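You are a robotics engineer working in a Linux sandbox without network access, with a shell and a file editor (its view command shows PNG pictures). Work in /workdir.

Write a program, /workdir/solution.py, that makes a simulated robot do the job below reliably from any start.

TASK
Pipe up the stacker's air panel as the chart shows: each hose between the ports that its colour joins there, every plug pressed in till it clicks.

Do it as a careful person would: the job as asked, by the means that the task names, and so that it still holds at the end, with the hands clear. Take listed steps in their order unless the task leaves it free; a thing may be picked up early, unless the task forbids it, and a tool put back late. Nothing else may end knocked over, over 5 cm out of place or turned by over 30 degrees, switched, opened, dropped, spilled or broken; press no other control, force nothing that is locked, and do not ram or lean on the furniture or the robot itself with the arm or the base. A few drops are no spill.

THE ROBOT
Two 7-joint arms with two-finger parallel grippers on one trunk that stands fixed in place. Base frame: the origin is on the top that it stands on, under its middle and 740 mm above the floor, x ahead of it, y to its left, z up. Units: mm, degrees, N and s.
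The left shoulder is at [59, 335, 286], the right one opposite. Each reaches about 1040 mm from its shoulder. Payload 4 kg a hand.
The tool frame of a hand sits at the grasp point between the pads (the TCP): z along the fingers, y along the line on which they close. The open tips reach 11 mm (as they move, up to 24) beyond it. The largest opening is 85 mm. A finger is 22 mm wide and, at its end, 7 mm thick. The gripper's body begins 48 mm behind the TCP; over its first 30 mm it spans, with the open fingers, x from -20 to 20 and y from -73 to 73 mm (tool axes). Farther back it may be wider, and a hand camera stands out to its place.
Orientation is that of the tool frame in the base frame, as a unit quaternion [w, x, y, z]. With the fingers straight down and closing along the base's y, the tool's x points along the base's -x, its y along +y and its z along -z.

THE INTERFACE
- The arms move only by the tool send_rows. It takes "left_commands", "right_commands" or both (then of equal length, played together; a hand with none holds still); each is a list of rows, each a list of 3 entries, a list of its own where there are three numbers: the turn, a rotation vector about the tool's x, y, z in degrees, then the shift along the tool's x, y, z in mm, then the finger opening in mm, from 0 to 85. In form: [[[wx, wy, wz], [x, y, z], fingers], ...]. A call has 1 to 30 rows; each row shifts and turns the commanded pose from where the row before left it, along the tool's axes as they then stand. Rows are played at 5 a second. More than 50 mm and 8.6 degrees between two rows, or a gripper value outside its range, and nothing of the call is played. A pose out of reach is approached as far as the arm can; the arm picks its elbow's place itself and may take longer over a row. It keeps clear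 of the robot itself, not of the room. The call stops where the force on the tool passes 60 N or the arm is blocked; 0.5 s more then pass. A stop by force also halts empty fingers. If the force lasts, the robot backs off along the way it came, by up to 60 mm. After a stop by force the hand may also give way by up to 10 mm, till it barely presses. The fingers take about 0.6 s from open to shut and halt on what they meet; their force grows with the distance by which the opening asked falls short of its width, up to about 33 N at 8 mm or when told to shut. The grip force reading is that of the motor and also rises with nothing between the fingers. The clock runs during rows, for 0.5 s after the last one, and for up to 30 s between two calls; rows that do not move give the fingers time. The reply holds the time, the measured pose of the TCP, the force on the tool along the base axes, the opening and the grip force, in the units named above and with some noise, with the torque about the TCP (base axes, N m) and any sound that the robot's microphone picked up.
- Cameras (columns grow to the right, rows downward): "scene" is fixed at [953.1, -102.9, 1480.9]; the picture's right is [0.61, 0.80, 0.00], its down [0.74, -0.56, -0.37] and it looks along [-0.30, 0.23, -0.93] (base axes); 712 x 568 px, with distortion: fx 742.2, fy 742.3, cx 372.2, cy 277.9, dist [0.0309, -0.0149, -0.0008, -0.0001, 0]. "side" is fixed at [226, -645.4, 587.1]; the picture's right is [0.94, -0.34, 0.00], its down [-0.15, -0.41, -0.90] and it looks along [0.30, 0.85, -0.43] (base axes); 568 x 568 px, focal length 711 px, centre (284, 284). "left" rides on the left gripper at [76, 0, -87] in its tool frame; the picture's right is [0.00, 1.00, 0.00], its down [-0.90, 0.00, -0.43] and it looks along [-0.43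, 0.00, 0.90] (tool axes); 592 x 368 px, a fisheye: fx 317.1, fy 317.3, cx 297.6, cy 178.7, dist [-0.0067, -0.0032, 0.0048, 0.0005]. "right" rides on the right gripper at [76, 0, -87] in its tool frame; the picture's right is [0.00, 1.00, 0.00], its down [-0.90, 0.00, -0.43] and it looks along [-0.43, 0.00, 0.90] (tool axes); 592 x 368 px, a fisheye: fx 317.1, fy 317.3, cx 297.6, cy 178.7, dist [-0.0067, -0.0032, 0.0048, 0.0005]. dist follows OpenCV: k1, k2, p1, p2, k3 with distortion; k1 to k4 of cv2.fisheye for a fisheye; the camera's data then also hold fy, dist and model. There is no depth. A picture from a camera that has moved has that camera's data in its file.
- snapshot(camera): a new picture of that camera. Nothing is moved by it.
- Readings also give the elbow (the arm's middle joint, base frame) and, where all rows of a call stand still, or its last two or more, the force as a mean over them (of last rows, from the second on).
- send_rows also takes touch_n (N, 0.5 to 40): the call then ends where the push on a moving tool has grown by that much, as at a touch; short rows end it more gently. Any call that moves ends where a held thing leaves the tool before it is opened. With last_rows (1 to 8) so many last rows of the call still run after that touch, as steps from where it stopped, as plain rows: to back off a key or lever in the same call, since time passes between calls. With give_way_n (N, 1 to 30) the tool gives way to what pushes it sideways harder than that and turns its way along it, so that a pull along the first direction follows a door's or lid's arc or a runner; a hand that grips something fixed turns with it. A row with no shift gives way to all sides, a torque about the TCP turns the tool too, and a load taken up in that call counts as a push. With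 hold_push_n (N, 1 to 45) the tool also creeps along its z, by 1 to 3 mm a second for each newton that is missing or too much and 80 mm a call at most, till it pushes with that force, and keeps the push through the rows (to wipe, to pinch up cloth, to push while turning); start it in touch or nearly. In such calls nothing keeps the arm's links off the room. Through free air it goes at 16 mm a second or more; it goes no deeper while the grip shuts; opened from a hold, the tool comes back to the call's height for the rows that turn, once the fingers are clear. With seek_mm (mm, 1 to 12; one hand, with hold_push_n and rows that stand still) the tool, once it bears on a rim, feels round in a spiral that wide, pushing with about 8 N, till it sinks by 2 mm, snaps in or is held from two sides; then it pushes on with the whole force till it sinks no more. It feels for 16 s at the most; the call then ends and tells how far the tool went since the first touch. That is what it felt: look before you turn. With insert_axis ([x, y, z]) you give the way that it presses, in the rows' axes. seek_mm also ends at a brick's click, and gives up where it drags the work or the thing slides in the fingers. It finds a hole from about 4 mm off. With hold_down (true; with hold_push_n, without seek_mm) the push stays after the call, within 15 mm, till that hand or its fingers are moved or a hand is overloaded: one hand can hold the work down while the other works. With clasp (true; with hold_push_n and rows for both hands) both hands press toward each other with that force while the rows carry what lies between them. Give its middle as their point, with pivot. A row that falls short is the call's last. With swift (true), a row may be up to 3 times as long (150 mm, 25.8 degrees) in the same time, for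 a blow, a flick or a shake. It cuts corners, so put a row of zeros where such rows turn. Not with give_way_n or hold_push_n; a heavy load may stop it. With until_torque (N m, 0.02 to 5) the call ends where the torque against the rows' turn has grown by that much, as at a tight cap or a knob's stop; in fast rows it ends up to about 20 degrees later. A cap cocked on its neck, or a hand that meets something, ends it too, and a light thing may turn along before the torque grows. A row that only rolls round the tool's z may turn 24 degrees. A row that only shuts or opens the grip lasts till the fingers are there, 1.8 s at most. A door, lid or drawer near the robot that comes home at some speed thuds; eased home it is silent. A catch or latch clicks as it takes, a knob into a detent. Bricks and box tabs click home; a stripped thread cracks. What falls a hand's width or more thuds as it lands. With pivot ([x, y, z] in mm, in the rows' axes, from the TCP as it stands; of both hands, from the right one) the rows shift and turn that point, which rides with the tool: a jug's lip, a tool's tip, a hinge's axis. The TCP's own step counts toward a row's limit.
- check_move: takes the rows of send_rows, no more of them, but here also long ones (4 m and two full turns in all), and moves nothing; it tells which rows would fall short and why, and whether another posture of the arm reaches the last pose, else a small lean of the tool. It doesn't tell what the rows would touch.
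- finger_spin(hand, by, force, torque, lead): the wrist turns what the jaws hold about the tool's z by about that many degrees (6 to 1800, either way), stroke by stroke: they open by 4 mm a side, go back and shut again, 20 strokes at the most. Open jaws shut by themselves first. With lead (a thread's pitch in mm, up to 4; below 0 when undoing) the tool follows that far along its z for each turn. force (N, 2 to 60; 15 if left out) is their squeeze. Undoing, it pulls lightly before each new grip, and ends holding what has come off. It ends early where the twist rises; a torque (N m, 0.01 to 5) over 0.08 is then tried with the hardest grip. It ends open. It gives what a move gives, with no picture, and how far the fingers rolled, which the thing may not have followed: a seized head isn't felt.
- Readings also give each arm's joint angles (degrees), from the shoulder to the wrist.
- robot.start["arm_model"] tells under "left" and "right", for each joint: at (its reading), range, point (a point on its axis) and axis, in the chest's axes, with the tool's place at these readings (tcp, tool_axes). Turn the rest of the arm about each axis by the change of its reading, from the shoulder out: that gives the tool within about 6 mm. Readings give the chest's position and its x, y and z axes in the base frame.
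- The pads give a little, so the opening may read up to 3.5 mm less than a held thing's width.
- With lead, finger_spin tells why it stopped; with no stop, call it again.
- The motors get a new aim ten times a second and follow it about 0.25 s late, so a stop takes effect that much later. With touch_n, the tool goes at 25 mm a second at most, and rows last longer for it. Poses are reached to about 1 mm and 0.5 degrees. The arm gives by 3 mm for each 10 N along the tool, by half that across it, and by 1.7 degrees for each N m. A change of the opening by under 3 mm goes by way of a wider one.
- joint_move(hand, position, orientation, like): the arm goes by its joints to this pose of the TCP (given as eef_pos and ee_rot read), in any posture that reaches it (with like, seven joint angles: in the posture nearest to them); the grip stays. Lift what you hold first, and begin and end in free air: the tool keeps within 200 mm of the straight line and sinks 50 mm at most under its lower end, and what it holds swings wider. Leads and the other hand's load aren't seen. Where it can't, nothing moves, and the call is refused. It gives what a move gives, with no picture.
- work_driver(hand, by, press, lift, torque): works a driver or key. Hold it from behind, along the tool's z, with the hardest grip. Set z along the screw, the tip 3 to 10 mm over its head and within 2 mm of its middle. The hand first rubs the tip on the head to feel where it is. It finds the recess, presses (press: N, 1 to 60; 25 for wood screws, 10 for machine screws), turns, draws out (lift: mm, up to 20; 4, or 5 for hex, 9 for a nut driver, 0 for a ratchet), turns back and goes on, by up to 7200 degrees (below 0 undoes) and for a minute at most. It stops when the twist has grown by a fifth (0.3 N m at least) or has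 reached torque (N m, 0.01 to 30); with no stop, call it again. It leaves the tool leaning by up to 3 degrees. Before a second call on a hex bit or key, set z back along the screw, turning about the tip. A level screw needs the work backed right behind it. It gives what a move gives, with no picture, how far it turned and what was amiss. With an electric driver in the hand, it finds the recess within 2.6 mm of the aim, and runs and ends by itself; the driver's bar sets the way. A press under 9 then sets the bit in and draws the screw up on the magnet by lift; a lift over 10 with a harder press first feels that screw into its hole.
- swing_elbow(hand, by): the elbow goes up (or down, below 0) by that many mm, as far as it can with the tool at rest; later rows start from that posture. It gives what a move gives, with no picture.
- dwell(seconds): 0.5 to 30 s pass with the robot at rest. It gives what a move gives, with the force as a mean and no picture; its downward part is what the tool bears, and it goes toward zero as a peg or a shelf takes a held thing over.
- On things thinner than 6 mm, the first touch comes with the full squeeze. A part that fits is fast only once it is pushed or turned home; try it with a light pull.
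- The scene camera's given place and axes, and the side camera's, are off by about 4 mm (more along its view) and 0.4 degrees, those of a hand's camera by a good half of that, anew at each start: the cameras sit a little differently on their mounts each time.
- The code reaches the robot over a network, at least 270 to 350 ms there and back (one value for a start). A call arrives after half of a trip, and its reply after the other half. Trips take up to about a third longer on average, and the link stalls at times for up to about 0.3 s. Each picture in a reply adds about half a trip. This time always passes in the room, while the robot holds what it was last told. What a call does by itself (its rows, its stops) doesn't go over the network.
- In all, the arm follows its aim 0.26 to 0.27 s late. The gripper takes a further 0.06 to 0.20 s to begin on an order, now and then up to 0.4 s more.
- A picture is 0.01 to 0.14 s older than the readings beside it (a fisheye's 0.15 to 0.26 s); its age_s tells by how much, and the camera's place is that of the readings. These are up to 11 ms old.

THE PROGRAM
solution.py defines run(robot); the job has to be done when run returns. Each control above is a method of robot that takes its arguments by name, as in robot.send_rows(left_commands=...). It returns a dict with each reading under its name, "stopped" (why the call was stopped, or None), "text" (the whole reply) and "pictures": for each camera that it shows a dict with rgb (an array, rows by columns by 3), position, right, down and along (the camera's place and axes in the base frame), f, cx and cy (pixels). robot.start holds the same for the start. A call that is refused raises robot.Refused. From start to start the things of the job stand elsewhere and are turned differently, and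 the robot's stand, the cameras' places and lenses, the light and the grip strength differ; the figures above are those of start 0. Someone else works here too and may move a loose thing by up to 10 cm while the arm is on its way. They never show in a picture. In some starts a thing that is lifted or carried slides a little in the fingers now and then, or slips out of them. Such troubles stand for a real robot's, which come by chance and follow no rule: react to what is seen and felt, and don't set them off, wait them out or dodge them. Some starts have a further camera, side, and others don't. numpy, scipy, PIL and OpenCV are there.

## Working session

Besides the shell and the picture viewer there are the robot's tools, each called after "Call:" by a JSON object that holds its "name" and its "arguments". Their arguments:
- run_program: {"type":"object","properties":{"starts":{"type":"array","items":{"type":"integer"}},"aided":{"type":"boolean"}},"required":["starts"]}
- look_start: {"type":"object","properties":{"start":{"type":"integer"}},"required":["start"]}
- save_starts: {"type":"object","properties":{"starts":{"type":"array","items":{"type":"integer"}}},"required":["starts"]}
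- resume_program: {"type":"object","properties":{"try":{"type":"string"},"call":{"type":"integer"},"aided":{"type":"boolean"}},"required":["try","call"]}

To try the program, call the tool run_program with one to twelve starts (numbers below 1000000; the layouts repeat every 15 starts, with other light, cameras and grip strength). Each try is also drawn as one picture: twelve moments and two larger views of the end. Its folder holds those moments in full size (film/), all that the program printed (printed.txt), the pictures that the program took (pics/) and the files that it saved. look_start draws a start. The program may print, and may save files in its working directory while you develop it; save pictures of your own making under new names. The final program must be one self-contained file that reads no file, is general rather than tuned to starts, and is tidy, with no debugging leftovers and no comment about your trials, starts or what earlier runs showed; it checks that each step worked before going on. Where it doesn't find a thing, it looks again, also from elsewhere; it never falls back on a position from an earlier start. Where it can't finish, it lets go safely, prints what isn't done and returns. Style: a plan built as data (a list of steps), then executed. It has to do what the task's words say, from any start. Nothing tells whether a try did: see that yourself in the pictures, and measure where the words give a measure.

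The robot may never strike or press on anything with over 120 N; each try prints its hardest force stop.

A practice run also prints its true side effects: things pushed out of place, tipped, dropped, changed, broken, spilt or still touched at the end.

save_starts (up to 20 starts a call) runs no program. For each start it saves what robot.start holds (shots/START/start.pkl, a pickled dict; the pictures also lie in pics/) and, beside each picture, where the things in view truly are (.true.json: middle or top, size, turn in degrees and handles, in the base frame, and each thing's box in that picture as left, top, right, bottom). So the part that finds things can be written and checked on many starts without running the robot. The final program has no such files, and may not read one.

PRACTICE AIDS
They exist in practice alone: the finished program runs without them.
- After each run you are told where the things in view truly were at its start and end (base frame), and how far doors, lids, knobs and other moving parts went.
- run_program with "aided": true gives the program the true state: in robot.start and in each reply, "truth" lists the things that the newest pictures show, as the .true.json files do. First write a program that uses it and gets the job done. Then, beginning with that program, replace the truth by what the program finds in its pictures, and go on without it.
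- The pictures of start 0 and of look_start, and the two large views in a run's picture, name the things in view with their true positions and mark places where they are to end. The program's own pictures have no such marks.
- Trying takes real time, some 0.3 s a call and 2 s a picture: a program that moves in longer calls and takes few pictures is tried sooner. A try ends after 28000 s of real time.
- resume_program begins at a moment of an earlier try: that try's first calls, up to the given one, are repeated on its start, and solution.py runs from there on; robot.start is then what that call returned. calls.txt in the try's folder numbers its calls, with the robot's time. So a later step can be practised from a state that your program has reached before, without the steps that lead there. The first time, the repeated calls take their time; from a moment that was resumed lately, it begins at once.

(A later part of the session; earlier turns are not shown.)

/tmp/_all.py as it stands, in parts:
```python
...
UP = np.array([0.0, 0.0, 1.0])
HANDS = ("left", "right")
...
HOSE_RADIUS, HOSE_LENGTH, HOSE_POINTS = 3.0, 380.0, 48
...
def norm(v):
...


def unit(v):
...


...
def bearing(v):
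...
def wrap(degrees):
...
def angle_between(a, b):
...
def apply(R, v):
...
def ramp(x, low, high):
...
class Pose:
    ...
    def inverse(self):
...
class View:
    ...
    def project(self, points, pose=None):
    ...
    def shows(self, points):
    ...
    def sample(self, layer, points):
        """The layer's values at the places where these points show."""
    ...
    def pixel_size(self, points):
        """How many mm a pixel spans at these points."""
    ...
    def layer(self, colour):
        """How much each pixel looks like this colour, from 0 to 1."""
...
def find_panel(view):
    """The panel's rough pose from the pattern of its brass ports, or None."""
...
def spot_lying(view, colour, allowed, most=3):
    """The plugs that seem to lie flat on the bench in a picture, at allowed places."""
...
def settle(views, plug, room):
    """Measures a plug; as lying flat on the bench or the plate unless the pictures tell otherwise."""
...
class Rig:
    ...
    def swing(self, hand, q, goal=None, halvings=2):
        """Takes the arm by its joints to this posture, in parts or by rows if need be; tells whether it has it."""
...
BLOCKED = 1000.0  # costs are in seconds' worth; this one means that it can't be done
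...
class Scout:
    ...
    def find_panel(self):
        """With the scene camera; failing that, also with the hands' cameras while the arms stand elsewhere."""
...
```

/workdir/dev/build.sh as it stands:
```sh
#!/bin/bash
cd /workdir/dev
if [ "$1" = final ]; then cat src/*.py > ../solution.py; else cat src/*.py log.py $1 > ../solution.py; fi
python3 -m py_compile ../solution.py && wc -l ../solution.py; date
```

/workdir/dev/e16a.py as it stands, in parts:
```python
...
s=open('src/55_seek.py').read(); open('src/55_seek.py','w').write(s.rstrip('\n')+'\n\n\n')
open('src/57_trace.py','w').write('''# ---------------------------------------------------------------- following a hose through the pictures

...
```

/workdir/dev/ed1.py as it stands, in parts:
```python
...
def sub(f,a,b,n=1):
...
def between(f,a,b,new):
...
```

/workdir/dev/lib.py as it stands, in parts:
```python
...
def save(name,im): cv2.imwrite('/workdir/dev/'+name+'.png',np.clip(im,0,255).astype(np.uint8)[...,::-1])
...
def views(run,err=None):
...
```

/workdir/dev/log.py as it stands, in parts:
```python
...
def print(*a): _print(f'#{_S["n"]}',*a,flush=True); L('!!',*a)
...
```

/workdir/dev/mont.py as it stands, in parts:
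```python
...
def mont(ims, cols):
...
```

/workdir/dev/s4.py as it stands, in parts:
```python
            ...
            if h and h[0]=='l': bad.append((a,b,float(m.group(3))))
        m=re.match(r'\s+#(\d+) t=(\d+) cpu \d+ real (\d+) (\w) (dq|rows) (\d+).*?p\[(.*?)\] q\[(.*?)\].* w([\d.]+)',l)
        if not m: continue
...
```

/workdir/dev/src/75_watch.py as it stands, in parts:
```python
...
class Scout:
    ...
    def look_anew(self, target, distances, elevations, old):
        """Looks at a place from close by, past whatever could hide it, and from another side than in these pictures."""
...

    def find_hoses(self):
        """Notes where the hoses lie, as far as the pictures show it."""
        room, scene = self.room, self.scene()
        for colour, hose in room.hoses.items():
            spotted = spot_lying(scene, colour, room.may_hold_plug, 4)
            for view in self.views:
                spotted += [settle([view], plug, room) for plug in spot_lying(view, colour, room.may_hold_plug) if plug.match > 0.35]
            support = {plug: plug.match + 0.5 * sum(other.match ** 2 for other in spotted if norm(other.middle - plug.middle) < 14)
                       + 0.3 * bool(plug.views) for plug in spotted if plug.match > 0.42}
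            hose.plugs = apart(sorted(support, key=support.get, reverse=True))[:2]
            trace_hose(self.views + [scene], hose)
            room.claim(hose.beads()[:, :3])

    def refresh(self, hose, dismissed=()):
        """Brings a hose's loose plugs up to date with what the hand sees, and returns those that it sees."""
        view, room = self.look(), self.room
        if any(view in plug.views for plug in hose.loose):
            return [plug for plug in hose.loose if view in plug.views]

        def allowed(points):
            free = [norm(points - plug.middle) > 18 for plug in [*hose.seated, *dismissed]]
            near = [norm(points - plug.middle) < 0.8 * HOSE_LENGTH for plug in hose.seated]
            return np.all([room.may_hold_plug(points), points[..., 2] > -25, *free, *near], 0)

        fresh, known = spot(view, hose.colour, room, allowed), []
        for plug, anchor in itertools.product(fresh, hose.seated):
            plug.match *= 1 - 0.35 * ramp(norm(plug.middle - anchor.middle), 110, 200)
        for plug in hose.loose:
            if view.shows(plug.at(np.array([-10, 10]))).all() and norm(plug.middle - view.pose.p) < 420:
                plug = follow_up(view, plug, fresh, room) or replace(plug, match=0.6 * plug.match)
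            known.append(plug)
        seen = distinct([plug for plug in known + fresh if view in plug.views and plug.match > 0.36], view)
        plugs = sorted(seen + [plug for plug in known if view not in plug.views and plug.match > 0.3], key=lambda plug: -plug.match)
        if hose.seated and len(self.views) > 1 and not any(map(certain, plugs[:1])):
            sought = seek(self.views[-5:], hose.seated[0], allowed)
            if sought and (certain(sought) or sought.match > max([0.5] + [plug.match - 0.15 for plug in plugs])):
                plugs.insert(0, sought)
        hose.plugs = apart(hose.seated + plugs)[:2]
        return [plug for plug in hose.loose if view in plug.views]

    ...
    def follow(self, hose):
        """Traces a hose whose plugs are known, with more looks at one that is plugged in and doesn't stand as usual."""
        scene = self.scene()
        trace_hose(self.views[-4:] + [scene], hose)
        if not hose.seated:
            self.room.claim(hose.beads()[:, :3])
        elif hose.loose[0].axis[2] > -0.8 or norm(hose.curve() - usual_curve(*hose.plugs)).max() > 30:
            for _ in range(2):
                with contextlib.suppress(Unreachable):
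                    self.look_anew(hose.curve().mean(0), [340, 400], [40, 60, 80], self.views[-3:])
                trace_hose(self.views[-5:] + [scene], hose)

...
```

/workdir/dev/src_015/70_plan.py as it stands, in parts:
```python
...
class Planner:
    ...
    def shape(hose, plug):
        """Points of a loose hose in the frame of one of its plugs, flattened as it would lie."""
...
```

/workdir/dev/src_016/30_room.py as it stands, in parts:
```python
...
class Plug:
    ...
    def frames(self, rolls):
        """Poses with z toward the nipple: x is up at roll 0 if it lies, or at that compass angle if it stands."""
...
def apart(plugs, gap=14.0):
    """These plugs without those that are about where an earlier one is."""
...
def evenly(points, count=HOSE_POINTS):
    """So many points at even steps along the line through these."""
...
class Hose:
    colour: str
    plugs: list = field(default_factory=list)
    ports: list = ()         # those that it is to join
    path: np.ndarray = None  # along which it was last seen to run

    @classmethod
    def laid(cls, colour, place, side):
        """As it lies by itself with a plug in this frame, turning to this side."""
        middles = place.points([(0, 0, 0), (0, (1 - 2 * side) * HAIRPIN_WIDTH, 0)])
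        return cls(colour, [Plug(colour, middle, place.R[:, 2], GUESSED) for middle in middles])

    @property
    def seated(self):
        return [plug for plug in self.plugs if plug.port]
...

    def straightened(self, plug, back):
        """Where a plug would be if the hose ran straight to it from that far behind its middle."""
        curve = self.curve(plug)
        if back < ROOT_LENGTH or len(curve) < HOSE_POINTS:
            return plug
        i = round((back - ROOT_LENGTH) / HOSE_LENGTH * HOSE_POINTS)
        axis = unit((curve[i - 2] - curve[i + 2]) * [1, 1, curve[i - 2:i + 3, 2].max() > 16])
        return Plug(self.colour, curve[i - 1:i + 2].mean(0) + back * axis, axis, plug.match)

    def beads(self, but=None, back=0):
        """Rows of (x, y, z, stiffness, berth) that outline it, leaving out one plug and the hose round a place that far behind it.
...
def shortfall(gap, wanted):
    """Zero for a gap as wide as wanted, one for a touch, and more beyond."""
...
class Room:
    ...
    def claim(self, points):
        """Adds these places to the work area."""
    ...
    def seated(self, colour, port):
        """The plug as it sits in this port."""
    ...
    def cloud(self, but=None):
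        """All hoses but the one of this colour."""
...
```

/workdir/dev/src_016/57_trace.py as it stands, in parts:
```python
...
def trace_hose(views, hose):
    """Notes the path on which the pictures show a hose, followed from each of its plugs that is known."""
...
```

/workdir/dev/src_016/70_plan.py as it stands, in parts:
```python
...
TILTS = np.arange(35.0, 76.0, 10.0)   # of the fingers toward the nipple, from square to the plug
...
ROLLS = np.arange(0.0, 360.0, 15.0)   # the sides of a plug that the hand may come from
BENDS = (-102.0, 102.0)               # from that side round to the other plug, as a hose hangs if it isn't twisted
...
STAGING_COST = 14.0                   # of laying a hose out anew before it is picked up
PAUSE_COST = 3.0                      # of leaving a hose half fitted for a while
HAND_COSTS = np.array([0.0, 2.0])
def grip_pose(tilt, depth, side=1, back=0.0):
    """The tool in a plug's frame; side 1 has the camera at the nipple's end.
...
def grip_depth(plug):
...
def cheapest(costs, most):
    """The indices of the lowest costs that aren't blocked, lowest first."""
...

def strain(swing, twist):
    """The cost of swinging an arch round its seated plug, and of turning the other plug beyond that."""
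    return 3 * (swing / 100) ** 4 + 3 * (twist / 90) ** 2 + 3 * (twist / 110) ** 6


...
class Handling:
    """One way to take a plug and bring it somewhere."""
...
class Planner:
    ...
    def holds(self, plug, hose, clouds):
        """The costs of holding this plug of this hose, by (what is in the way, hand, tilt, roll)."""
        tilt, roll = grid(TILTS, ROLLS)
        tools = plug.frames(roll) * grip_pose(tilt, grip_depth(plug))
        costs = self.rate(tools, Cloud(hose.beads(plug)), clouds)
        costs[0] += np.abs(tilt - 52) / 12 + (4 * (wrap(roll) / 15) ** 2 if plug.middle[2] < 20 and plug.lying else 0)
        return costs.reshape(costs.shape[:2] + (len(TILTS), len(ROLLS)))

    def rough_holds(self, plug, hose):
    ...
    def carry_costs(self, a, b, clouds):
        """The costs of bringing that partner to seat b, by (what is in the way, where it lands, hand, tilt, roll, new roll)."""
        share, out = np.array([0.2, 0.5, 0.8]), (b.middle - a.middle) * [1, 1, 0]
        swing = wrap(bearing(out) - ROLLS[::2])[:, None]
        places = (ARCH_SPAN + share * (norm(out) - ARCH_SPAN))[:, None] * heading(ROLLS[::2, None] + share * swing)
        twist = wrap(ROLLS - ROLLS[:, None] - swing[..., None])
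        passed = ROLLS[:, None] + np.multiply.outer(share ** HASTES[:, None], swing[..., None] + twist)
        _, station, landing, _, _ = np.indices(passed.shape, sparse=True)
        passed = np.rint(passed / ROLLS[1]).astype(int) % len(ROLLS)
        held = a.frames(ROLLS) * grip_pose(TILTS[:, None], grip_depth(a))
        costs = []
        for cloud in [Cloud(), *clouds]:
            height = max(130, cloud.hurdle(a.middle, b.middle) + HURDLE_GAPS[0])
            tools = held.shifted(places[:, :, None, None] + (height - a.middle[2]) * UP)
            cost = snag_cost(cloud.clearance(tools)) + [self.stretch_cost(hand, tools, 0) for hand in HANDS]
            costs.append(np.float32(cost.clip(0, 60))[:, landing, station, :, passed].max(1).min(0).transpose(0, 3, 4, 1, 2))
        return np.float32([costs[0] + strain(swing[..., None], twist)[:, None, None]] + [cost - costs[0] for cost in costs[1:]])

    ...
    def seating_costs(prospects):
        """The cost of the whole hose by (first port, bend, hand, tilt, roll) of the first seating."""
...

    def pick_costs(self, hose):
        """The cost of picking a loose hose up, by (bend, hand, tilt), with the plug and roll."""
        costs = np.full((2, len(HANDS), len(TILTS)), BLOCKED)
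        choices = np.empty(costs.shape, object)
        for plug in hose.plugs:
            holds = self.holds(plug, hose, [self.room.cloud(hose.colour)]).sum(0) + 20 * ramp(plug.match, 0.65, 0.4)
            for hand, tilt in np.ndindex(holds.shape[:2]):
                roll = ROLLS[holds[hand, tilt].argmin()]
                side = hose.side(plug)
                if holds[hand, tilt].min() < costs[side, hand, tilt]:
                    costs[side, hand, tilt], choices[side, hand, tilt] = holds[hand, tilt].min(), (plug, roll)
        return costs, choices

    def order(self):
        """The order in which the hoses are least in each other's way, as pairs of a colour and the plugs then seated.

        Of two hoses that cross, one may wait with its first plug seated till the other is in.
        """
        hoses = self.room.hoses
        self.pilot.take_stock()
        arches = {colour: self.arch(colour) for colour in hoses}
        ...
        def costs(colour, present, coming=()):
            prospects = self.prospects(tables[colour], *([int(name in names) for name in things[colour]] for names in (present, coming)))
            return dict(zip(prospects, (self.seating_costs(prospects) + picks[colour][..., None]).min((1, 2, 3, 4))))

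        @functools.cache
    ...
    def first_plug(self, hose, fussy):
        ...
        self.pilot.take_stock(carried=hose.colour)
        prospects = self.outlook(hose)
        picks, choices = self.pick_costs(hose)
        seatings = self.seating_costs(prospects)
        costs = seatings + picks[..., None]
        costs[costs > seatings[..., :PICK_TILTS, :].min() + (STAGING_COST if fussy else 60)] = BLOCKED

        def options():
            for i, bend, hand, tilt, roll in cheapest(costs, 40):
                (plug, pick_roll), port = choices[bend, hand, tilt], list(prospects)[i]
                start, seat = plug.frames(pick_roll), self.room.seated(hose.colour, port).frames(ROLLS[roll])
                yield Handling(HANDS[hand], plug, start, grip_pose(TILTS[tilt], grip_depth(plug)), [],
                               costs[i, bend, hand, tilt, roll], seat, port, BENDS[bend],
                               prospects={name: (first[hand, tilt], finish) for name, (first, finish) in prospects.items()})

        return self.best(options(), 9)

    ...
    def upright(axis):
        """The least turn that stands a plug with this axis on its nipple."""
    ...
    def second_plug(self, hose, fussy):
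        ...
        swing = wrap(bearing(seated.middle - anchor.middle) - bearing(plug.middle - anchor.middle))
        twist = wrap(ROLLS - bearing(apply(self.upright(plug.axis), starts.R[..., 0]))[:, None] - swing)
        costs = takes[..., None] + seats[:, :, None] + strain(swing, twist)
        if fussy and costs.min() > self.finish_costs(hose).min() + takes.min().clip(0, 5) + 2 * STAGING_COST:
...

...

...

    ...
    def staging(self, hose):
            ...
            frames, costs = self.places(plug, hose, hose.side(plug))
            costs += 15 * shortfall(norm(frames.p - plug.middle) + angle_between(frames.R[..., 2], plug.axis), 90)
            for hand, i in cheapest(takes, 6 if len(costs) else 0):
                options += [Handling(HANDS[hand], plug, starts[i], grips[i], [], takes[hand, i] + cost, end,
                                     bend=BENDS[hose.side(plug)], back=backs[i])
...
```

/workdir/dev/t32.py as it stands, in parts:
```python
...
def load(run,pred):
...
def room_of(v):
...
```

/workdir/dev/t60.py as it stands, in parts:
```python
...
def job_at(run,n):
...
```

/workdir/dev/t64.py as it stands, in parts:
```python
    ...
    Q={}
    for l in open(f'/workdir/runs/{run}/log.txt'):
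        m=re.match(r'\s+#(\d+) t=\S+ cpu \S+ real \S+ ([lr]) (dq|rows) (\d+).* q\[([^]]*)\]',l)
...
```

```bash
cd /workdir/dev; cat ed1.py; cat > e17b.py <<'E'
from ed1 import *
# own arch
sub('70_plan.py','''def strain(swing, twist):
    """The cost of swinging an arch round its seated plug, and of turning the other plug beyond that."""
    return 3 * (swing / 100) ** 4 + 3 * (twist / 90) ** 2 + 3 * (twist / 110) ** 6
''','''def strain(swing, twist, side):
    """The cost of swinging an arch round its seated plug, and of turning the other plug beyond that.

    The hand starts at this angle from under the arch; if it is turned past there, the hose is wound round it.
    """
    return 3 * (swing / 100) ** 4 + 3 * (twist / 90) ** 2 + 3 * (twist / 110) ** 6 + 80 * (side * (side + twist) < 0)
''')
sub('70_plan.py','''        return np.float32([costs[0] + strain(swing[..., None], twist)[:, None, None]] + [cost - costs[0] for cost in costs[1:]])''',
'''        strains = strain(swing[..., None], twist, wrap(ROLLS - ROLLS[::2, None] - 180)[..., None])
        return np.float32([costs[0] + strains[:, None, None]] + [cost - costs[0] for cost in costs[1:]])''')
sub('70_plan.py','''        twist = wrap(ROLLS - bearing(apply(self.upright(plug.axis), starts.R[..., 0]))[:, None] - swing)
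        costs = takes[..., None] + seats[:, :, None] + strain(swing, twist)''','''        rolls = bearing(apply(self.upright(plug.axis), starts.R[..., 0]))[:, None]
        twist, side = wrap(ROLLS - rolls - swing), wrap(rolls - bearing(anchor.middle - plug.middle))
        costs = takes[..., None] + seats[:, :, None] + strain(swing, twist, side)''')
sub('70_plan.py','''        return costs.reshape(costs.shape[:2] + (len(TILTS), len(ROLLS)))
''','''        for anchor in hose.seated:
            if anchor is not plug and not plug.lying:
                costs[0] += 30 * ramp(np.abs(wrap(roll - bearing(anchor.middle - plug.middle))), 58, 25)
        return costs.reshape(costs.shape[:2] + (len(TILTS), len(ROLLS)))
''')
# burial
sub('30_room.py','''    path: np.ndarray = None  # along which it was last seen to run
''','''    path: np.ndarray = None  # along which it was last seen to run
    under: list = ()         # the colours of the hoses that lie on it, each with the place
''')
sub('30_room.py','''    def straightened(self, plug, back):''','''    def burden(self, plug, gone=()):
        """From 0 to 1, the risk that other hoses come along if it is lifted by this plug: its bend hooks those before it."""
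        curve = self.curve(plug)
        shares = [norm(curve - place).argmin() / HOSE_POINTS for colour, place in self.under if len(curve) and colour not in gone]
        return max((0.15 + 0.85 * ramp(share, 0.6, 0.42) for share in shares), default=0)

    def straightened(self, plug, back):''')
open('src/57_trace.py','a').write('''def crossings(views, hose, others):
    """Where the pictures show one of these other hoses lying on a hose, as pairs of a colour and a place."""
    if hose.traced is None:
        return []
    points, found = evenly(hose.traced, 300), []
    weights = np.array([view.shows(points) * view.pixel_size(points) ** -3 for view in views])
    for other in others:
        signs = [view.sample(view.layer(other.colour) - view.layer(hose.colour), points) for view in views]
        covered = np.convolve((weights * signs).sum(0) / (weights.sum(0) + 0.05), np.ones(3) / 3, "same") > 0.25
        found += [(other.colour, point) for point in points[covered]]
    return found


''')
between('70_plan.py','    def pick_costs(self, hose):','    def order(self):','''    def pick_costs(self, hose):
        """The cost of picking a loose hose up, by (plug, bend, hand, tilt), and the best rolls by (plug, hand, tilt)."""
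        costs, rolls = np.full((len(hose.plugs), 2, len(HANDS), len(TILTS)), BLOCKED), []
        for cost, plug in zip(costs, hose.plugs):
            holds = self.holds(plug, hose, [self.room.cloud(hose.colour)]).sum(0) + 20 * ramp(plug.match, 0.65, 0.4)
            cost[hose.side(plug)] = holds.min(-1)
            rolls.append(ROLLS[holds.argmin(-1)])
        return costs, rolls

''')
sub('70_plan.py','''            return dict(zip(prospects, (self.seating_costs(prospects) + picks[colour][..., None]).min((1, 2, 3, 4))))
''','''            burdens = np.reshape([TANGLE_COST * hoses[colour].burden(plug, present) for plug in hoses[colour].plugs], (-1, 1, 1, 1))
            pick = (picks[colour] + burdens).min(0, initial=100)
            return dict(zip(prospects, (self.seating_costs(prospects) + pick[..., None]).min((1, 2, 3, 4))))
''')
sub('70_plan.py','''        picks, choices = self.pick_costs(hose)
        seatings = self.seating_costs(prospects)
        costs = seatings + picks[..., None]
''','''        picks, rolls = self.pick_costs(hose)
        burdens = np.reshape([TANGLE_COST * hose.burden(plug) for plug in hose.plugs], (-1, 1, 1, 1))
        seatings = self.seating_costs(prospects)
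        costs = seatings + (picks + burdens - burdens.min())[:, None, ..., None]
''')
sub('70_plan.py','''            for i, bend, hand, tilt, roll in cheapest(costs, 40):
                (plug, pick_roll), port = choices[bend, hand, tilt], list(prospects)[i]
                start, seat = plug.frames(pick_roll), self.room.seated(hose.colour, port).frames(ROLLS[roll])
                yield Handling(HANDS[hand], plug, start, grip_pose(TILTS[tilt], grip_depth(plug)), [],
                               costs[i, bend, hand, tilt, roll], seat, port, BENDS[bend],''','''            for end, i, bend, hand, tilt, roll in cheapest(costs, 40):
                plug, port = hose.plugs[end], list(prospects)[i]
                start, seat = plug.frames(rolls[end][hand, tilt]), self.room.seated(hose.colour, port).frames(ROLLS[roll])
                yield Handling(HANDS[hand], plug, start, grip_pose(TILTS[tilt], grip_depth(plug)), [],
                               costs[end, i, bend, hand, tilt, roll], seat, port, BENDS[bend],''')
sub('70_plan.py','''            costs += 15 * shortfall(norm(frames.p - plug.middle) + angle_between(frames.R[..., 2], plug.axis), 90)
''','''            costs += 15 * shortfall(norm(frames.p - plug.middle) + angle_between(frames.R[..., 2], plug.axis), 90)
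            costs += TANGLE_COST * hose.burden(plug)
''')
sub('70_plan.py','''PAUSE_COST = 3.0 ''','''TANGLE_COST = 60.0                    # of lifting a hose so that it brings another one along
PAUSE_COST = 3.0 ''')
between('75_watch.py','    def find_hoses(self):','    def refresh(','''    def find_hoses(self):
        """Notes where the hoses lie, with a look from above at those that lie close together."""
        room, scene, seen = self.room, self.scene(), []
        self.note_hoses(scene)
        for hose in room.hoses.values():
            curve = hose.curve()
            if len(curve) and room.cloud(hose.colour).cost(curve, HOSE_RADIUS, 15) > 0:
                if all(norm(curve.mean(0) - place) > 110 for place in seen):
                    seen.append(curve.mean(0))
                    with contextlib.suppress(Unreachable):
                        self.look_anew(seen[-1], [300, 340], [72, 86], ())
        if seen:
            self.note_hoses(scene)

    def note_hoses(self, scene):
        """Takes the hoses to lie where this picture and the hand's latest ones show them."""
        room = self.room
        for colour, hose in room.hoses.items():
            spotted = spot_lying(scene, colour, room.may_hold_plug, 4)
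            for view in self.views:
                spotted += [settle([view], plug, room) for plug in spot_lying(view, colour, room.may_hold_plug) if plug.match > 0.35]
            support = {plug: plug.match + 0.5 * sum(other.match ** 2 for other in spotted if norm(other.middle - plug.middle) < 14)
                       + 0.3 * bool(plug.views) for plug in spotted if plug.match > 0.42}
            hose.plugs = apart(sorted(support, key=support.get, reverse=True))[:2]
            self.trace_lying(hose, self.views + [scene])

    def trace_lying(self, hose, views):
        """Notes how a hose runs over the bench, and what lies on it."""
        trace_hose(views, hose)
        hose.under = crossings(views, hose, [other for other in self.room.hoses.values() if other is not hose and not other.seated])
        self.room.claim(hose.beads()[:, :3])

''')
sub('75_watch.py','''        trace_hose(self.views[-4:] + [scene], hose)
        if not hose.seated:
            self.room.claim(hose.beads()[:, :3])
        elif hose''','''        if not hose.seated:
            return self.trace_lying(hose, self.views[-4:] + [scene])
        trace_hose(self.views[-4:] + [scene], hose)
        if hose''')
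E
python3 e17b.py && ./build.sh && cat lib.py | head -30; cat fake.py
```

```text
import re
def sub(f,a,b,n=1):
    p='/workdir/dev/src/'+f+'.py'; s=open(p).read(); assert s.count(a)>=1,(f,a[:60]); assert n==0 or s.count(a)==n,(f,a[:60],s.count(a)); open(p,'w').write(s.replace(a,b))
def between(f,a,b,new):
    p='/workdir/dev/src/'+f+'.py'; s=open(p).read(); i=s.index(a); j=s.index(b,i) if b else len(s); open(p,'w').write(s[:i]+new+s[j:])
# kinematic stand-in for the robot, to try the planning offline
from lib import *
class Fake:
    class Refused(Exception): pass
    def __init__(s,k):
        s.start=start(k); s.now=dict(s.start); s.t=0
        chest=Pose(np.array(s.start['chest position']),np.array(s.start['chest axes']).T)
        s.arms={h:Arm(s.start['arm_model'][h],chest) for h in HANDS}
    def _set(s,h,q):
        T=s.arms[h].chain(q)[2]; x,y,z,w=Rotation.from_matrix(T.R).as_quat()
        s.now={**s.now,h+'_joint angles':list(q),h+'_eef_pos':list(T.p),h+'_ee_rot':[w,x,y,z],'time':s.t,'stopped':None}; return s.now
    def joint_move(s,hand,position,orientation,like):
        s.t+=1.3+np.abs(np.array(like)-s.now[hand+'_joint angles']).max()/19; return s._set(hand,np.array(like))
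    def send_rows(s,**k):
        h='left' if 'left_commands' in k else 'right'; q=np.array(s.now[h+'_joint angles']); T=s.arms[h].chain(q)[2]
        for w,d,g in k[h+'_commands']:
            T=T*Pose(np.array(d,float),turn(w)); q,ok=s.arms[h].follow(q,T); s.t+=.2
            if not ok or s.arms[h].margin(q)<0: print('      !! short',q)
        s.t+=.9; s.now={**s.now,h+'_grip_width':g if g>0 else 16}
        return s._set(h,q)
    def snapshot(s,camera): return {'pictures':{camera:s.start['pictures'][camera]}}Traceback (most recent call last):
  File "/workdir/dev/e17b.py", line 3, in <module>
    sub('70_plan.py','''def strain(swing, twist):
    ~~~^^^^^^^^^^^^^^^^^^^^^^^^^^^^^^^^^^^^^^^^^^
        """The cost of swinging an arch round its seated plug, and of turning the other plug beyond that."""
        ^^^^^^^^^^^^^^^^^^^^^^^^^^^^^^^^^^^^^^^^^^^^^^^^^^^^^^^^^^^^^^^^^^^^^^^^^^^^^^^^^^^^^^^^^^^^^^^^^^^^
    ...<6 lines>...
        return 3 * (swing / 100) ** 4 + 3 * (twist / 90) ** 2 + 3 * (twist / 110) ** 6 + 80 * (side * (side + twist) < 0)
        ^^^^^^^^^^^^^^^^^^^^^^^^^^^^^^^^^^^^^^^^^^^^^^^^^^^^^^^^^^^^^^^^^^^^^^^^^^^^^^^^^^^^^^^^^^^^^^^^^^^^^^^^^^^^^^^^^
    ''')
    ^^^^
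  File "/workdir/dev/ed1.py", line 3, in sub
    p='/workdir/dev/src/'+f+'.py'; s=open(p).read(); assert s.count(a)>=1,(f,a[:60]); assert n==0 or s.count(a)==n,(f,a[:60],s.count(a)); open(p,'w').write(s.replace(a,b))
                                     ~~~~^^^
FileNotFoundError: [Errno 2] No such file or directory: '/workdir/dev/src/70_plan.py.py'
```

```bash
cd /workdir/dev; sed -i "s#p='/workdir/dev/src/'+f+'.py'#p='/workdir/dev/src/'+f.removesuffix('.py')+'.py'#" ed1.py; python3 e17b.py && ./build.sh && cat lib.py | head -30; export OMP_NUM_THREADS=1 OPENBLAS_NUM_THREADS=1; cat > s8.py <<'E'
# burial detection on logged close views of untouched piles
from t60 import *
ims=[]
for a in sys.argv[1:]:
    s,ns=a.split(':'); run=sorted(glob.glob(f'/workdir/runs/*_start{s}'))[-1].split('/')[-1]
    L=open(f'/workdir/runs/{run}/log.txt').read().split('\n'); import re
    n0=[int(re.match(r'\s+#(\d+)',l).group(1)) for l in L if 'find_hoses' in l][0]
    if ns: ns=[int(x) for x in ns.split(',')]
    else:
        i=min(i for i,l in enumerate(L) if re.match('== fit (yellow|green|blue)',l)); ns=[int(re.match(r'\s+#(\d+)',l).group(1)) for l in L[i:] if 'look_anew' in l][:1]
    j,v=job_at(run,ns[-1]); V=load(run,lambda d:d['n'] in ns+[n0]); scene=V[0]; S=j.scout
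    for h in j.room.hoses.values(): h.plugs=[]
    j.room.chart=room_of(v).chart
    from lib import find_panel
    sp=find_panel(load(run,lambda d:d['n']==1)[0]); 
    if sp is not None: scene.mount.correction=scene.given.inverse()*j.room.panel*sp.inverse()*scene.given
    S.views=V[1:]; t=time.time(); S.note_hoses(scene); im=cv2.resize(V[-1].raw,None,fx=1.4,fy=1.4)
    print(s,ns,'%.0fs'%(time.time()-t))
    for c in ('yellow','green','blue'):
        h=j.room.hoses[c]
        for p in V[-1].project(h.curve())*1.4: cv2.circle(im,tuple(int(x) for x in p),1,(255,255,255),-1)
        for o,p in h.under: cv2.circle(im,tuple(int(x) for x in V[-1].project(p)*1.4),7,(255,0,255),1)
        print('  ',c,[(p.middle.round().astype(int).tolist(),round(p.match,2),round(float(h.burden(p)),2)) for p in h.plugs],sorted({(o,int(norm(h.curve()-p).argmin())) for o,p in h.under}))
    ims.append(cv2.putText(im,s,(4,14),0,.5,(255,0,255),1))
save('m1',cv2.resize(mont(ims,3),None,fx=.7,fy=.7,interpolation=cv2.INTER_AREA))
E
python3 s8.py 89: 74: 83: 68: 80: 65: 86: 71: 75:
```

```text
2959 ../solution.py
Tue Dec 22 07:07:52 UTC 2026
import glob, pickle, json, time, sys, os
_src=''.join(open(f).read() for f in sorted(glob.glob('/workdir/dev/src/*.py')))
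open('/tmp/_all.py','w').write(_src)
exec(compile(_src,'/tmp/_all.py','exec'))
np.set_printoptions(precision=2, suppress=True, linewidth=170)
from mont import mont
def start(s): return pickle.load(open(f'/workdir/shots/{s}/start.pkl','rb'))
def truth(s,cam='scene'): return json.load(open(f'/workdir/shots/{s}/pics/000_{cam}.true.json'))['things']
def save(name,im): cv2.imwrite('/workdir/dev/'+name+'.png',np.clip(im,0,255).astype(np.uint8)[...,::-1])
def q2R(q): return Rotation.from_quat([q[1],q[2],q[3],q[0]]).as_matrix()
def readlog(run):
    out=[]
    with open(f'/workdir/runs/{run}/log.pkl','rb') as f:
        while True:
            try: d=pickle.load(f)
            except EOFError: break
            d['pic']['rgb']=cv2.imdecode(d['pic']['rgb'],-1); out.append(d)
    return out
def views(run,err=None):
    mounts={h:Mount([2.5]*3+[.3]*3) for h in HANDS}; mounts['scene']=Mount([6]*3+[.5]*3); mounts['side']=Mount([6]*3+[.5]*3)
    V=[]
    for d in readlog(run):
        c=d['cam']; n=d['now']
        hand=(Pose(np.array(n[c+'_eef_pos']),q2R(n[c+'_ee_rot'])),n[c+'_grip_width']) if c in HANDS else ()
        v=View(d['pic'],mounts[c],*hand); v.raw=d['pic']['rgb']; v.n=d['n']; v.cam=c; v.who=d['who']; v.truth=d['truth']; v.now=n
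        mounts[c].learn(d['err']); V.append(v)
    return V,mounts
89 [15] 9s
   yellow [([181, 262, 9], np.float64(0.71), 1.0), ([148, 255, 8], np.float64(0.89), 0.62)] [('green', 14), ('green', 15), ('green', 22), ('green', 23)]
   green [([286, 266, 8], np.float64(0.85), 1.0), ([235, 259, 8], np.float64(0.81), 1.0)] [('blue', 16), ('blue', 17), ('yellow', 27), ('yellow', 28), ('yellow', 31), ('yellow', 32), ('yellow', 33)]
   blue [([339, 187, 8], np.float64(0.82), 1.0)] [('green', 8), ('green', 15), ('green', 16)]
74 [15] 10s
   yellow [([181, 262, 8], np.float64(0.83), 0.82), ([149, 253, 8], np.float64(0.75), 0.62)] [('green', 22), ('green', 23)]
   green [([286, 266, 8], np.float64(0.96), 1.0), ([235, 259, 8], np.float64(0.89), 1.0)] [('black', 14), ('blue', 15), ('blue', 16), ('yellow', 33), ('yellow', 34)]
   blue [([341, 184, 8], np.float64(0.71), 1.0), ([312, 197, 8], np.float64(0.66), 0.15)] [('black', 5), ('green', 13), ('green', 14)]
83 [218] 8s
   yellow [([284, 290, 8], np.float64(0.92), 0.82), ([317, 283, 8], np.float64(0.92), 0.62)] [('green', 22), ('green', 23)]
   green [([439, 124, 8], np.float64(0.91), 0.15)] [('yellow', 32), ('yellow', 33)]
   blue [([511, 39, 8], np.float64(0.9), 0.0), ([488, 81, 8], np.float64(0.87), 0.0)] []
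68 [151] 7s
   yellow [([283, 289, 8], np.float64(0.87), 0.0), ([316, 282, 8], np.float64(0.82), 0.0)] []
   green [([434, 123, 8], np.float64(0.73), 0.0)] []
   blue [([484, 79, 8], np.float64(0.77), 0.0), ([508, 37, 8], np.float64(0.77), 0.0)] []
80 [162] 8s
   yellow [([362, 227, 8], np.float64(0.94), 0.92), ([331, 264, 8], np.float64(0.83), 0.43)] [('black', 21)]
   green [([412, 118, 8], np.float64(0.73), 0.92), ([379, 135, 8], np.float64(0.86), 0.43)] [('blue', 21)]
   blue [([473, 63, 8], np.float64(0.84), 1.0), ([483, 16, 8], np.float64(0.85), 1.0)] [('green', 11), ('green', 15), ('green', 16), ('green', 32), ('green', 33)]
65 [171] 8s
   yellow [([362, 227, 8], np.float64(0.87), 0.0), ([331, 264, 8], np.float64(0.79), 0.0)] []
   green [([407, 123, 8], np.float64(0.9), 0.92), ([378, 134, 8], np.float64(0.89), 0.52)] [('blue', 21), ('blue', 22)]
   blue [([471, 72, 8], np.float64(0.71), 1.0), ([482, 15, 8], np.float64(0.89), 0.15)] [('green', 16)]
86 [168] 8s
   yellow [([297, 290, 8], np.float64(0.72), 0.0), ([338, 269, 8], np.float64(0.5), 0.0)] []
   green [([399, 140, 8], np.float64(0.79), 0.0), ([415, 118, 8], np.float64(0.79), 0.0)] []
   blue [([480, 86, 8], np.float64(0.83), 1.0), ([495, 41, 8], np.float64(0.73), 0.82)] [('green', 16), ('green', 17), ('green', 24), ('green', 25)]
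71 [246] 8s
   yellow [([338, 270, 8], np.float64(0.88), 0.0), ([297, 291, 8], np.float64(0.81), 0.0)] []
   green [([392, 137, 8], np.float64(0.79), 0.0), ([406, 116, 8], np.float64(0.71), 0.0)] []
   blue [([487, 39, 8], np.float64(0.79), 0.72), ([473, 85, 8], np.float64(0.79), 1.0)] [('green', 23), ('green', 31)]
75 [283] 8s
   yellow [([328, 274, 8], np.float64(0.91), 1.0), ([278, 287, 8], np.float64(0.89), 0.23)] [('green', 17), ('green', 18), ('green', 19)]
   green [([334, 191, 9], np.float64(0.92), 1.0), ([395, 156, 8], np.float64(0.79), 0.15)] [('black', 4), ('black', 5), ('black', 6)]
   blue [([429, 115, 8], np.float64(0.79), 1.0), ([457, 76, 8], np.float64(0.8), 0.33)] [('green', 15), ('green', 16), ('green', 17), ('green', 20)]
```

View /workdir/dev/m1.png

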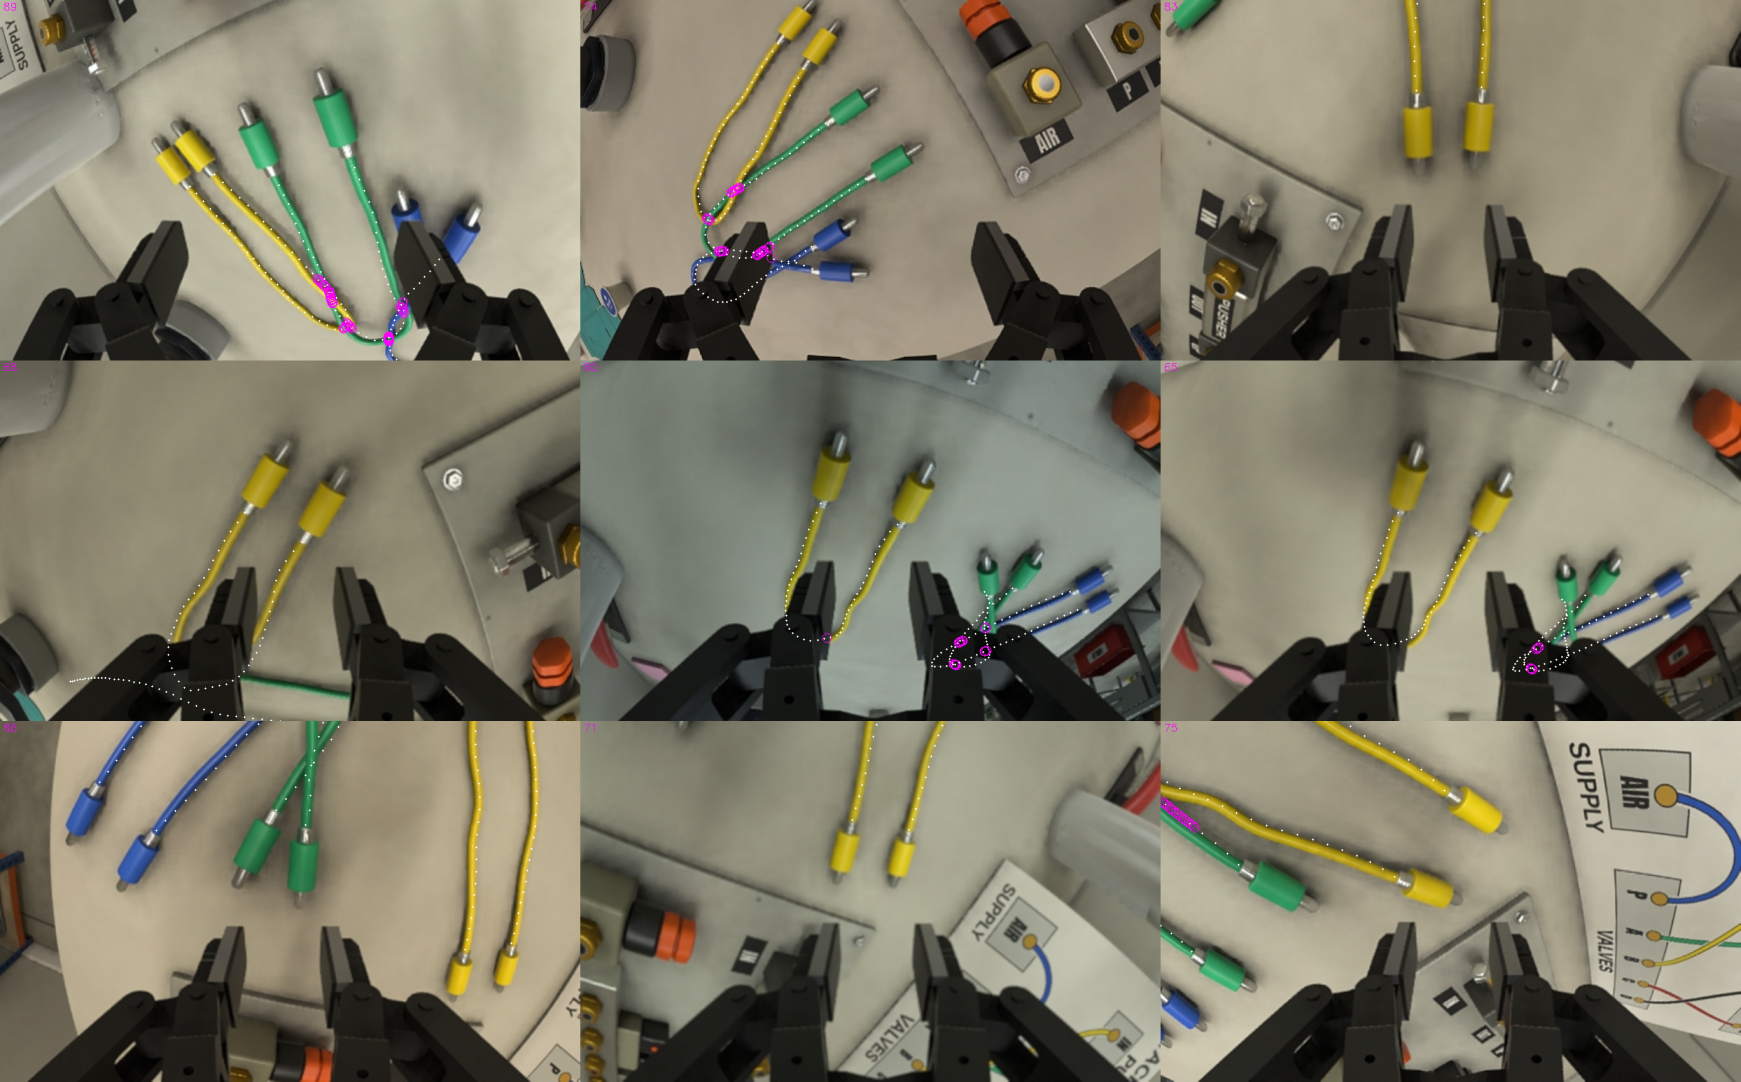

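```bash
cd /workdir/dev; export OMP_NUM_THREADS=1 OPENBLAS_NUM_THREADS=1; cat > e17c.py <<'E'
from ed1 import *
between('57_trace.py','def crossings(',None,'''def crossings(views, hose, others):
    """Where the pictures show a hose cut in two by one of these that lies on it, as pairs of a colour and a place."""
    if hose.traced is None:
        return []
    points, found = evenly(hose.traced, 300), []
    strip = points[:, None] + np.arange(-8, 9)[:, None] * unit(np.cross(np.gradient(points, axis=0), UP))[:, None]
    sharpness = np.array([view.shows(strip).all(1) / view.pixel_size(points) for view in views])

    def along(colour):
        return np.array([view.sample(view.layer(colour), strip) for view in views])[sharpness.argmax(0), np.arange(len(points))]

    whole = np.zeros(len(points), bool)
    own = (along(hose.colour) > 0.45) | (sharpness.max(0) == 0)[:, None]
    for _, first, _, length, _ in cv2.connectedComponentsWithStats(own.astype(np.uint8), connectivity=4)[2][1:]:
        whole[first + 9 * (first > 0):max(0, first + length - 9 * (first + length < len(points)))] = True
    for other in others:
        over = (along(other.colour)[:, 5:-5] > 0.7).sum(1) > 2
        found += [(other.colour, point) for point in points[over & ~whole]]
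    return found


''')
E
python3 e17c.py; sed -i 's/(p.middle.round().astype(int).tolist(),round(p.match,2),/(p.middle.round().astype(int).tolist(),round(float(p.match),2),/' s8.py; python3 s8.py 89: 74: 83: 68: 80: 65: 86: 71: 75: | sed "s/, /,/g;s/'//g"
```

```text
89 [15] 9s
   yellow [([181,262,9],0.71,0.82),([148,255,8],0.89,0.62)] [(green,22),(green,23)]
   green [([286,266,8],0.85,1.0),([235,259,8],0.81,1.0)] [(blue,16),(blue,17),(yellow,31),(yellow,32),(yellow,33)]
   blue [([339,187,8],0.82,1.0)] [(green,15),(green,16)]
74 [15] 11s
   yellow [([181,262,8],0.83,0.82),([149,253,8],0.75,0.62)] [(green,22),(green,23)]
   green [([286,266,8],0.96,1.0),([235,259,8],0.89,1.0)] [(blue,15),(blue,16),(yellow,32),(yellow,33),(yellow,34)]
   blue [([341,184,8],0.71,1.0),([312,197,8],0.66,0.15)] [(green,13),(green,14)]
83 [218] 8s
   yellow [([284,290,8],0.92,0.82),([317,283,8],0.92,0.62)] [(green,22),(green,23)]
   green [([439,124,8],0.91,0.15)] [(yellow,32),(yellow,33)]
   blue [([511,39,8],0.9,0.0),([488,81,8],0.87,0.0)] []
68 [151] 8s
   yellow [([283,289,8],0.87,0.92),([316,282,8],0.82,0.43)] [(green,21)]
   green [([434,123,8],0.73,0.0)] []
   blue [([484,79,8],0.77,0.0),([508,37,8],0.77,0.0)] []
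80 [162] 8s
   yellow [([362,227,8],0.94,0.0),([331,264,8],0.83,0.0)] []
   green [([412,118,8],0.73,0.92),([379,135,8],0.86,0.43)] [(blue,21)]
   blue [([473,63,8],0.84,1.0),([483,16,8],0.85,1.0)] [(green,11),(green,15),(green,16),(green,32),(green,33)]
65 [171] 8s
   yellow [([362,227,8],0.87,0.0),([331,264,8],0.79,0.0)] []
   green [([407,123,8],0.9,0.92),([378,134,8],0.89,0.43)] [(blue,21)]
   blue [([471,72,8],0.71,1.0),([482,15,8],0.89,0.15)] [(green,12),(green,16)]
86 [168] 8s
   yellow [([297,290,8],0.72,0.0),([338,269,8],0.5,0.0)] []
   green [([399,140,8],0.79,0.0),([415,118,8],0.79,0.0)] []
   blue [([480,86,8],0.83,1.0),([495,41,8],0.73,0.82)] [(green,16),(green,17),(green,24),(green,25)]
71 [246] 7s
   yellow [([338,270,8],0.88,0.0),([297,291,8],0.81,0.0)] []
   green [([392,137,8],0.79,0.0),([406,116,8],0.71,0.0)] []
   blue [([487,39,8],0.79,0.0),([473,85,8],0.79,0.0)] []
75 [283] 9s
   yellow [([328,274,8],0.91,0.0),([278,287,8],0.89,0.0)] []
   green [([334,191,9],0.92,0.0),([395,156,8],0.79,0.0)] []
   blue [([429,115,8],0.79,1.0),([457,76,8],0.8,0.33)] [(green,15),(green,16),(green,17),(green,20)]
```

```bash
cd /workdir/dev; export OMP_NUM_THREADS=1 OPENBLAS_NUM_THREADS=1; python3 lg.py 016_start83 216 240 | grep -E "first_plug|staging|refresh \[|partner |!!|==" | cut -c1-200; python3 lg.py 015_start68 150 200 | grep -E "first_plug|staging|refresh \[|partner |!!|==" | cut -c1-200;  python3 lg.py 015_start74 14 130 | grep -E "first_plug|staging|partner |!!|==" | cut -c1-200; python3 lg.py 016_start80 160 330 | grep -E "first_plug|staging|!!|==" | cut -c1-200
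```

```text
== fit yellow 2
refresh [317.1 283.2 8.] ax[24 97 -1] m1.13 v2f err[1.5 0.6 0.] tilt 90/90 | [283.5 290. 7.8] ax[31 95 -1] m1.12 v2f err[0.9 0.4 -0.2] tilt 89/90
first_plug yellow left cost 15.6 tilt 55 plug [-267.3 214.9 8.] x-from 31 -> IN from -150 bend 102 top 386 90deg
refresh [317. 283.3 8.] ax[24 97 -1] m1.10 v2f err[1.3 0.8 -0.] tilt 89/90
partner [525.7 330.9 175.4] ax[-14 5 -99] m0.85 v1 az 10 true rel [81.9 13.3 -119.4] az 9
partner [527.5 332.8 173.8] ax[-74 -63 -24] m0.79 v1 az 11 true rel [81.9 13.3 -119.4] az 9
refresh [316.8 283.2 7.9] ax[24 97 0] m1.03 v2f err[1.2 0.7 -0.1] tilt 90/90 | [282.7 289. 7.7] ax[32 95 0] m0.89 v1f err[0.2 -0.6 -0.3] tilt 90/90
first_plug yellow left cost 8.4 tilt 55 plug [-267.7 214.7 7.9] x-from 31 -> IN from -150 bend 102 top 133
refresh [316.7 283.5 7.9] ax[24 97 0] m1.11 v3f err[1. 0.9 -0.1] tilt 90/90 | [282.7 289.6 7.9] ax[32 95 0] m1.00 v2f err[0.2 -0. -0.1] tilt 90/90
partner None true rel [-31.3 107. -213.6] az 106
partner None true rel [-34.3 110. -212.6] az 107
partner None true rel [1.2 86.1 -64.2] az 89
!! fit the yellow hose: the other end of the yellow hose doesn't hang free
== fit yellow 2
refresh [313.9 256.7 7.5] ax[-2 100 -2] m0.78 v1f err[0.9 2.2 -1.5] tilt 89/82
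refresh [314. 254.7 8.5] ax[-2 100 -4] m1.06 v2f err[1. 0.2 -0.5] tilt 88/82 | [247.3 115.3 7.8] ax[-100 -2 2] m0.52 v1f err[0.8 0.2 -0.2] tilt 89/90
first_plug yellow left cost 10.2 tilt 55 plug [-289.8 196.5 8.5] x-from 46 -> B from 135 bend 102 top 134
refresh [313.8 254.7 8.5] ax[-2 100 -3] m1.07 v2f err[0.8 0.2 -0.6] tilt 88/82
partner None true rel [77.3 105. -211.5] az 54
partner None true rel [66.3 93. -217.5] az 55
partner [734.2 421. 32.7] ax[41 7 -91] m0.48 v1 az 53 true rel [72.2 97.1 -54.5] az 53
partner [529. 276.1 34.4] ax[0 -27 -96] m0.72 v1 az -25 true rel [85.5 -42.2 -63.9] az -26
first_plug green left cost 8.2 tilt 55 plug [-281.4 56.3 7.9] x-from 3 -> OUT from -15 bend -102 top 133
partner [185. 400.2 112.5] ax[-5 34 -94] m0.70 v1 az -58 true rel [45.6 -71.3 -180.1] az -57
partner [183.2 406.2 116.9] ax[-4 11 -99] m0.72 v1 az -57 true rel [45.6 -71.3 -180.1] az -57
partner [212.2 427.1 112.] ax[-48 87 -9] m0.67 v1 az -33 true rel [72.3 -46.9 -180.5] az -33
partner [211.9 427.5 111.9] ax[-7 15 -99] m0.67 v1 az -33 true rel [72.3 -46.9 -180.5] az -33
partner [204.5 430.3 34.1] ax[-16 11 -98] m0.73 v1 az -33 true rel [65.5 -43.7 -63.9] az -34
== fit yellow 2
first_plug yellow left cost 30.1 tilt 55 plug [-278.4 108. 7.9] x-from -157 -> B from -30 bend -102 top 133
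!! fit the yellow hose: the yellow plug isn't where it was
== fit yellow 2
first_plug None
staging yellow right cost 26.5 tilt -30 plug [-240.7 93.9 8.4] x-from 177 grip [18.9 0. 0.2] -> [-330.7 94.6 8.] dir 120
!! fit the yellow hose: the right arm can't get there
== fit yellow 2
first_plug None
staging yellow left cost 16.8 tilt -60 plug [-242. 93. 7.9] x-from -1 grip [14.3 0. 12.9] -> [-302.1 3. 8.] dir 150
first_plug yellow left cost 20.2 tilt 45 plug [-292.4 -1.5 9.9] x-from 161 -> B from -15 bend -102 top 135
partner None true rel [91.6 23.8 -154.7] az 15
partner None true rel [91.6 23.8 -154.7] az 15
partner None true rel [91.4 23.6 -154.1] az 14
partner None true rel [91.4 23.6 -154.1] az 14
partner [376.9 557.9 24.7] ax[-14 -3 -99] m0.65 v1 az 13 true rel [88.6 19.8 -61.2] az 13
partner [363.1 488.5 25.1] ax[-13 9 -99] m0.90 v1 az -34 true rel [75.2 -49.6 -61.2] az -33
== fit yellow 2
first_plug yellow right cost 11 tilt 55 plug [-274.1 144.9 7.8] x-from 177 -> IN from -150 bend 102 top 328 90deg
== fit green 2
first_plug green left cost 29.7 tilt 55 plug [-324.5 65.5 7.9] x-from 34 -> A from -120 bend -102 top 385 89deg
!! fit the green hose: the fingers met something on their way to the green plug
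== fit green 2
first_plug green left cost 23.5 tilt 55 plug [-312.4 29. 8.] x-from -178 -> A from -120 bend -102 top 389 91deg
== fit blue 2
first_plug blue left cost 17.4 tilt 55 plug [-384.1 -16.6 8.1] x-from 21 -> P from 150 bend 102 top 266 58deg
```

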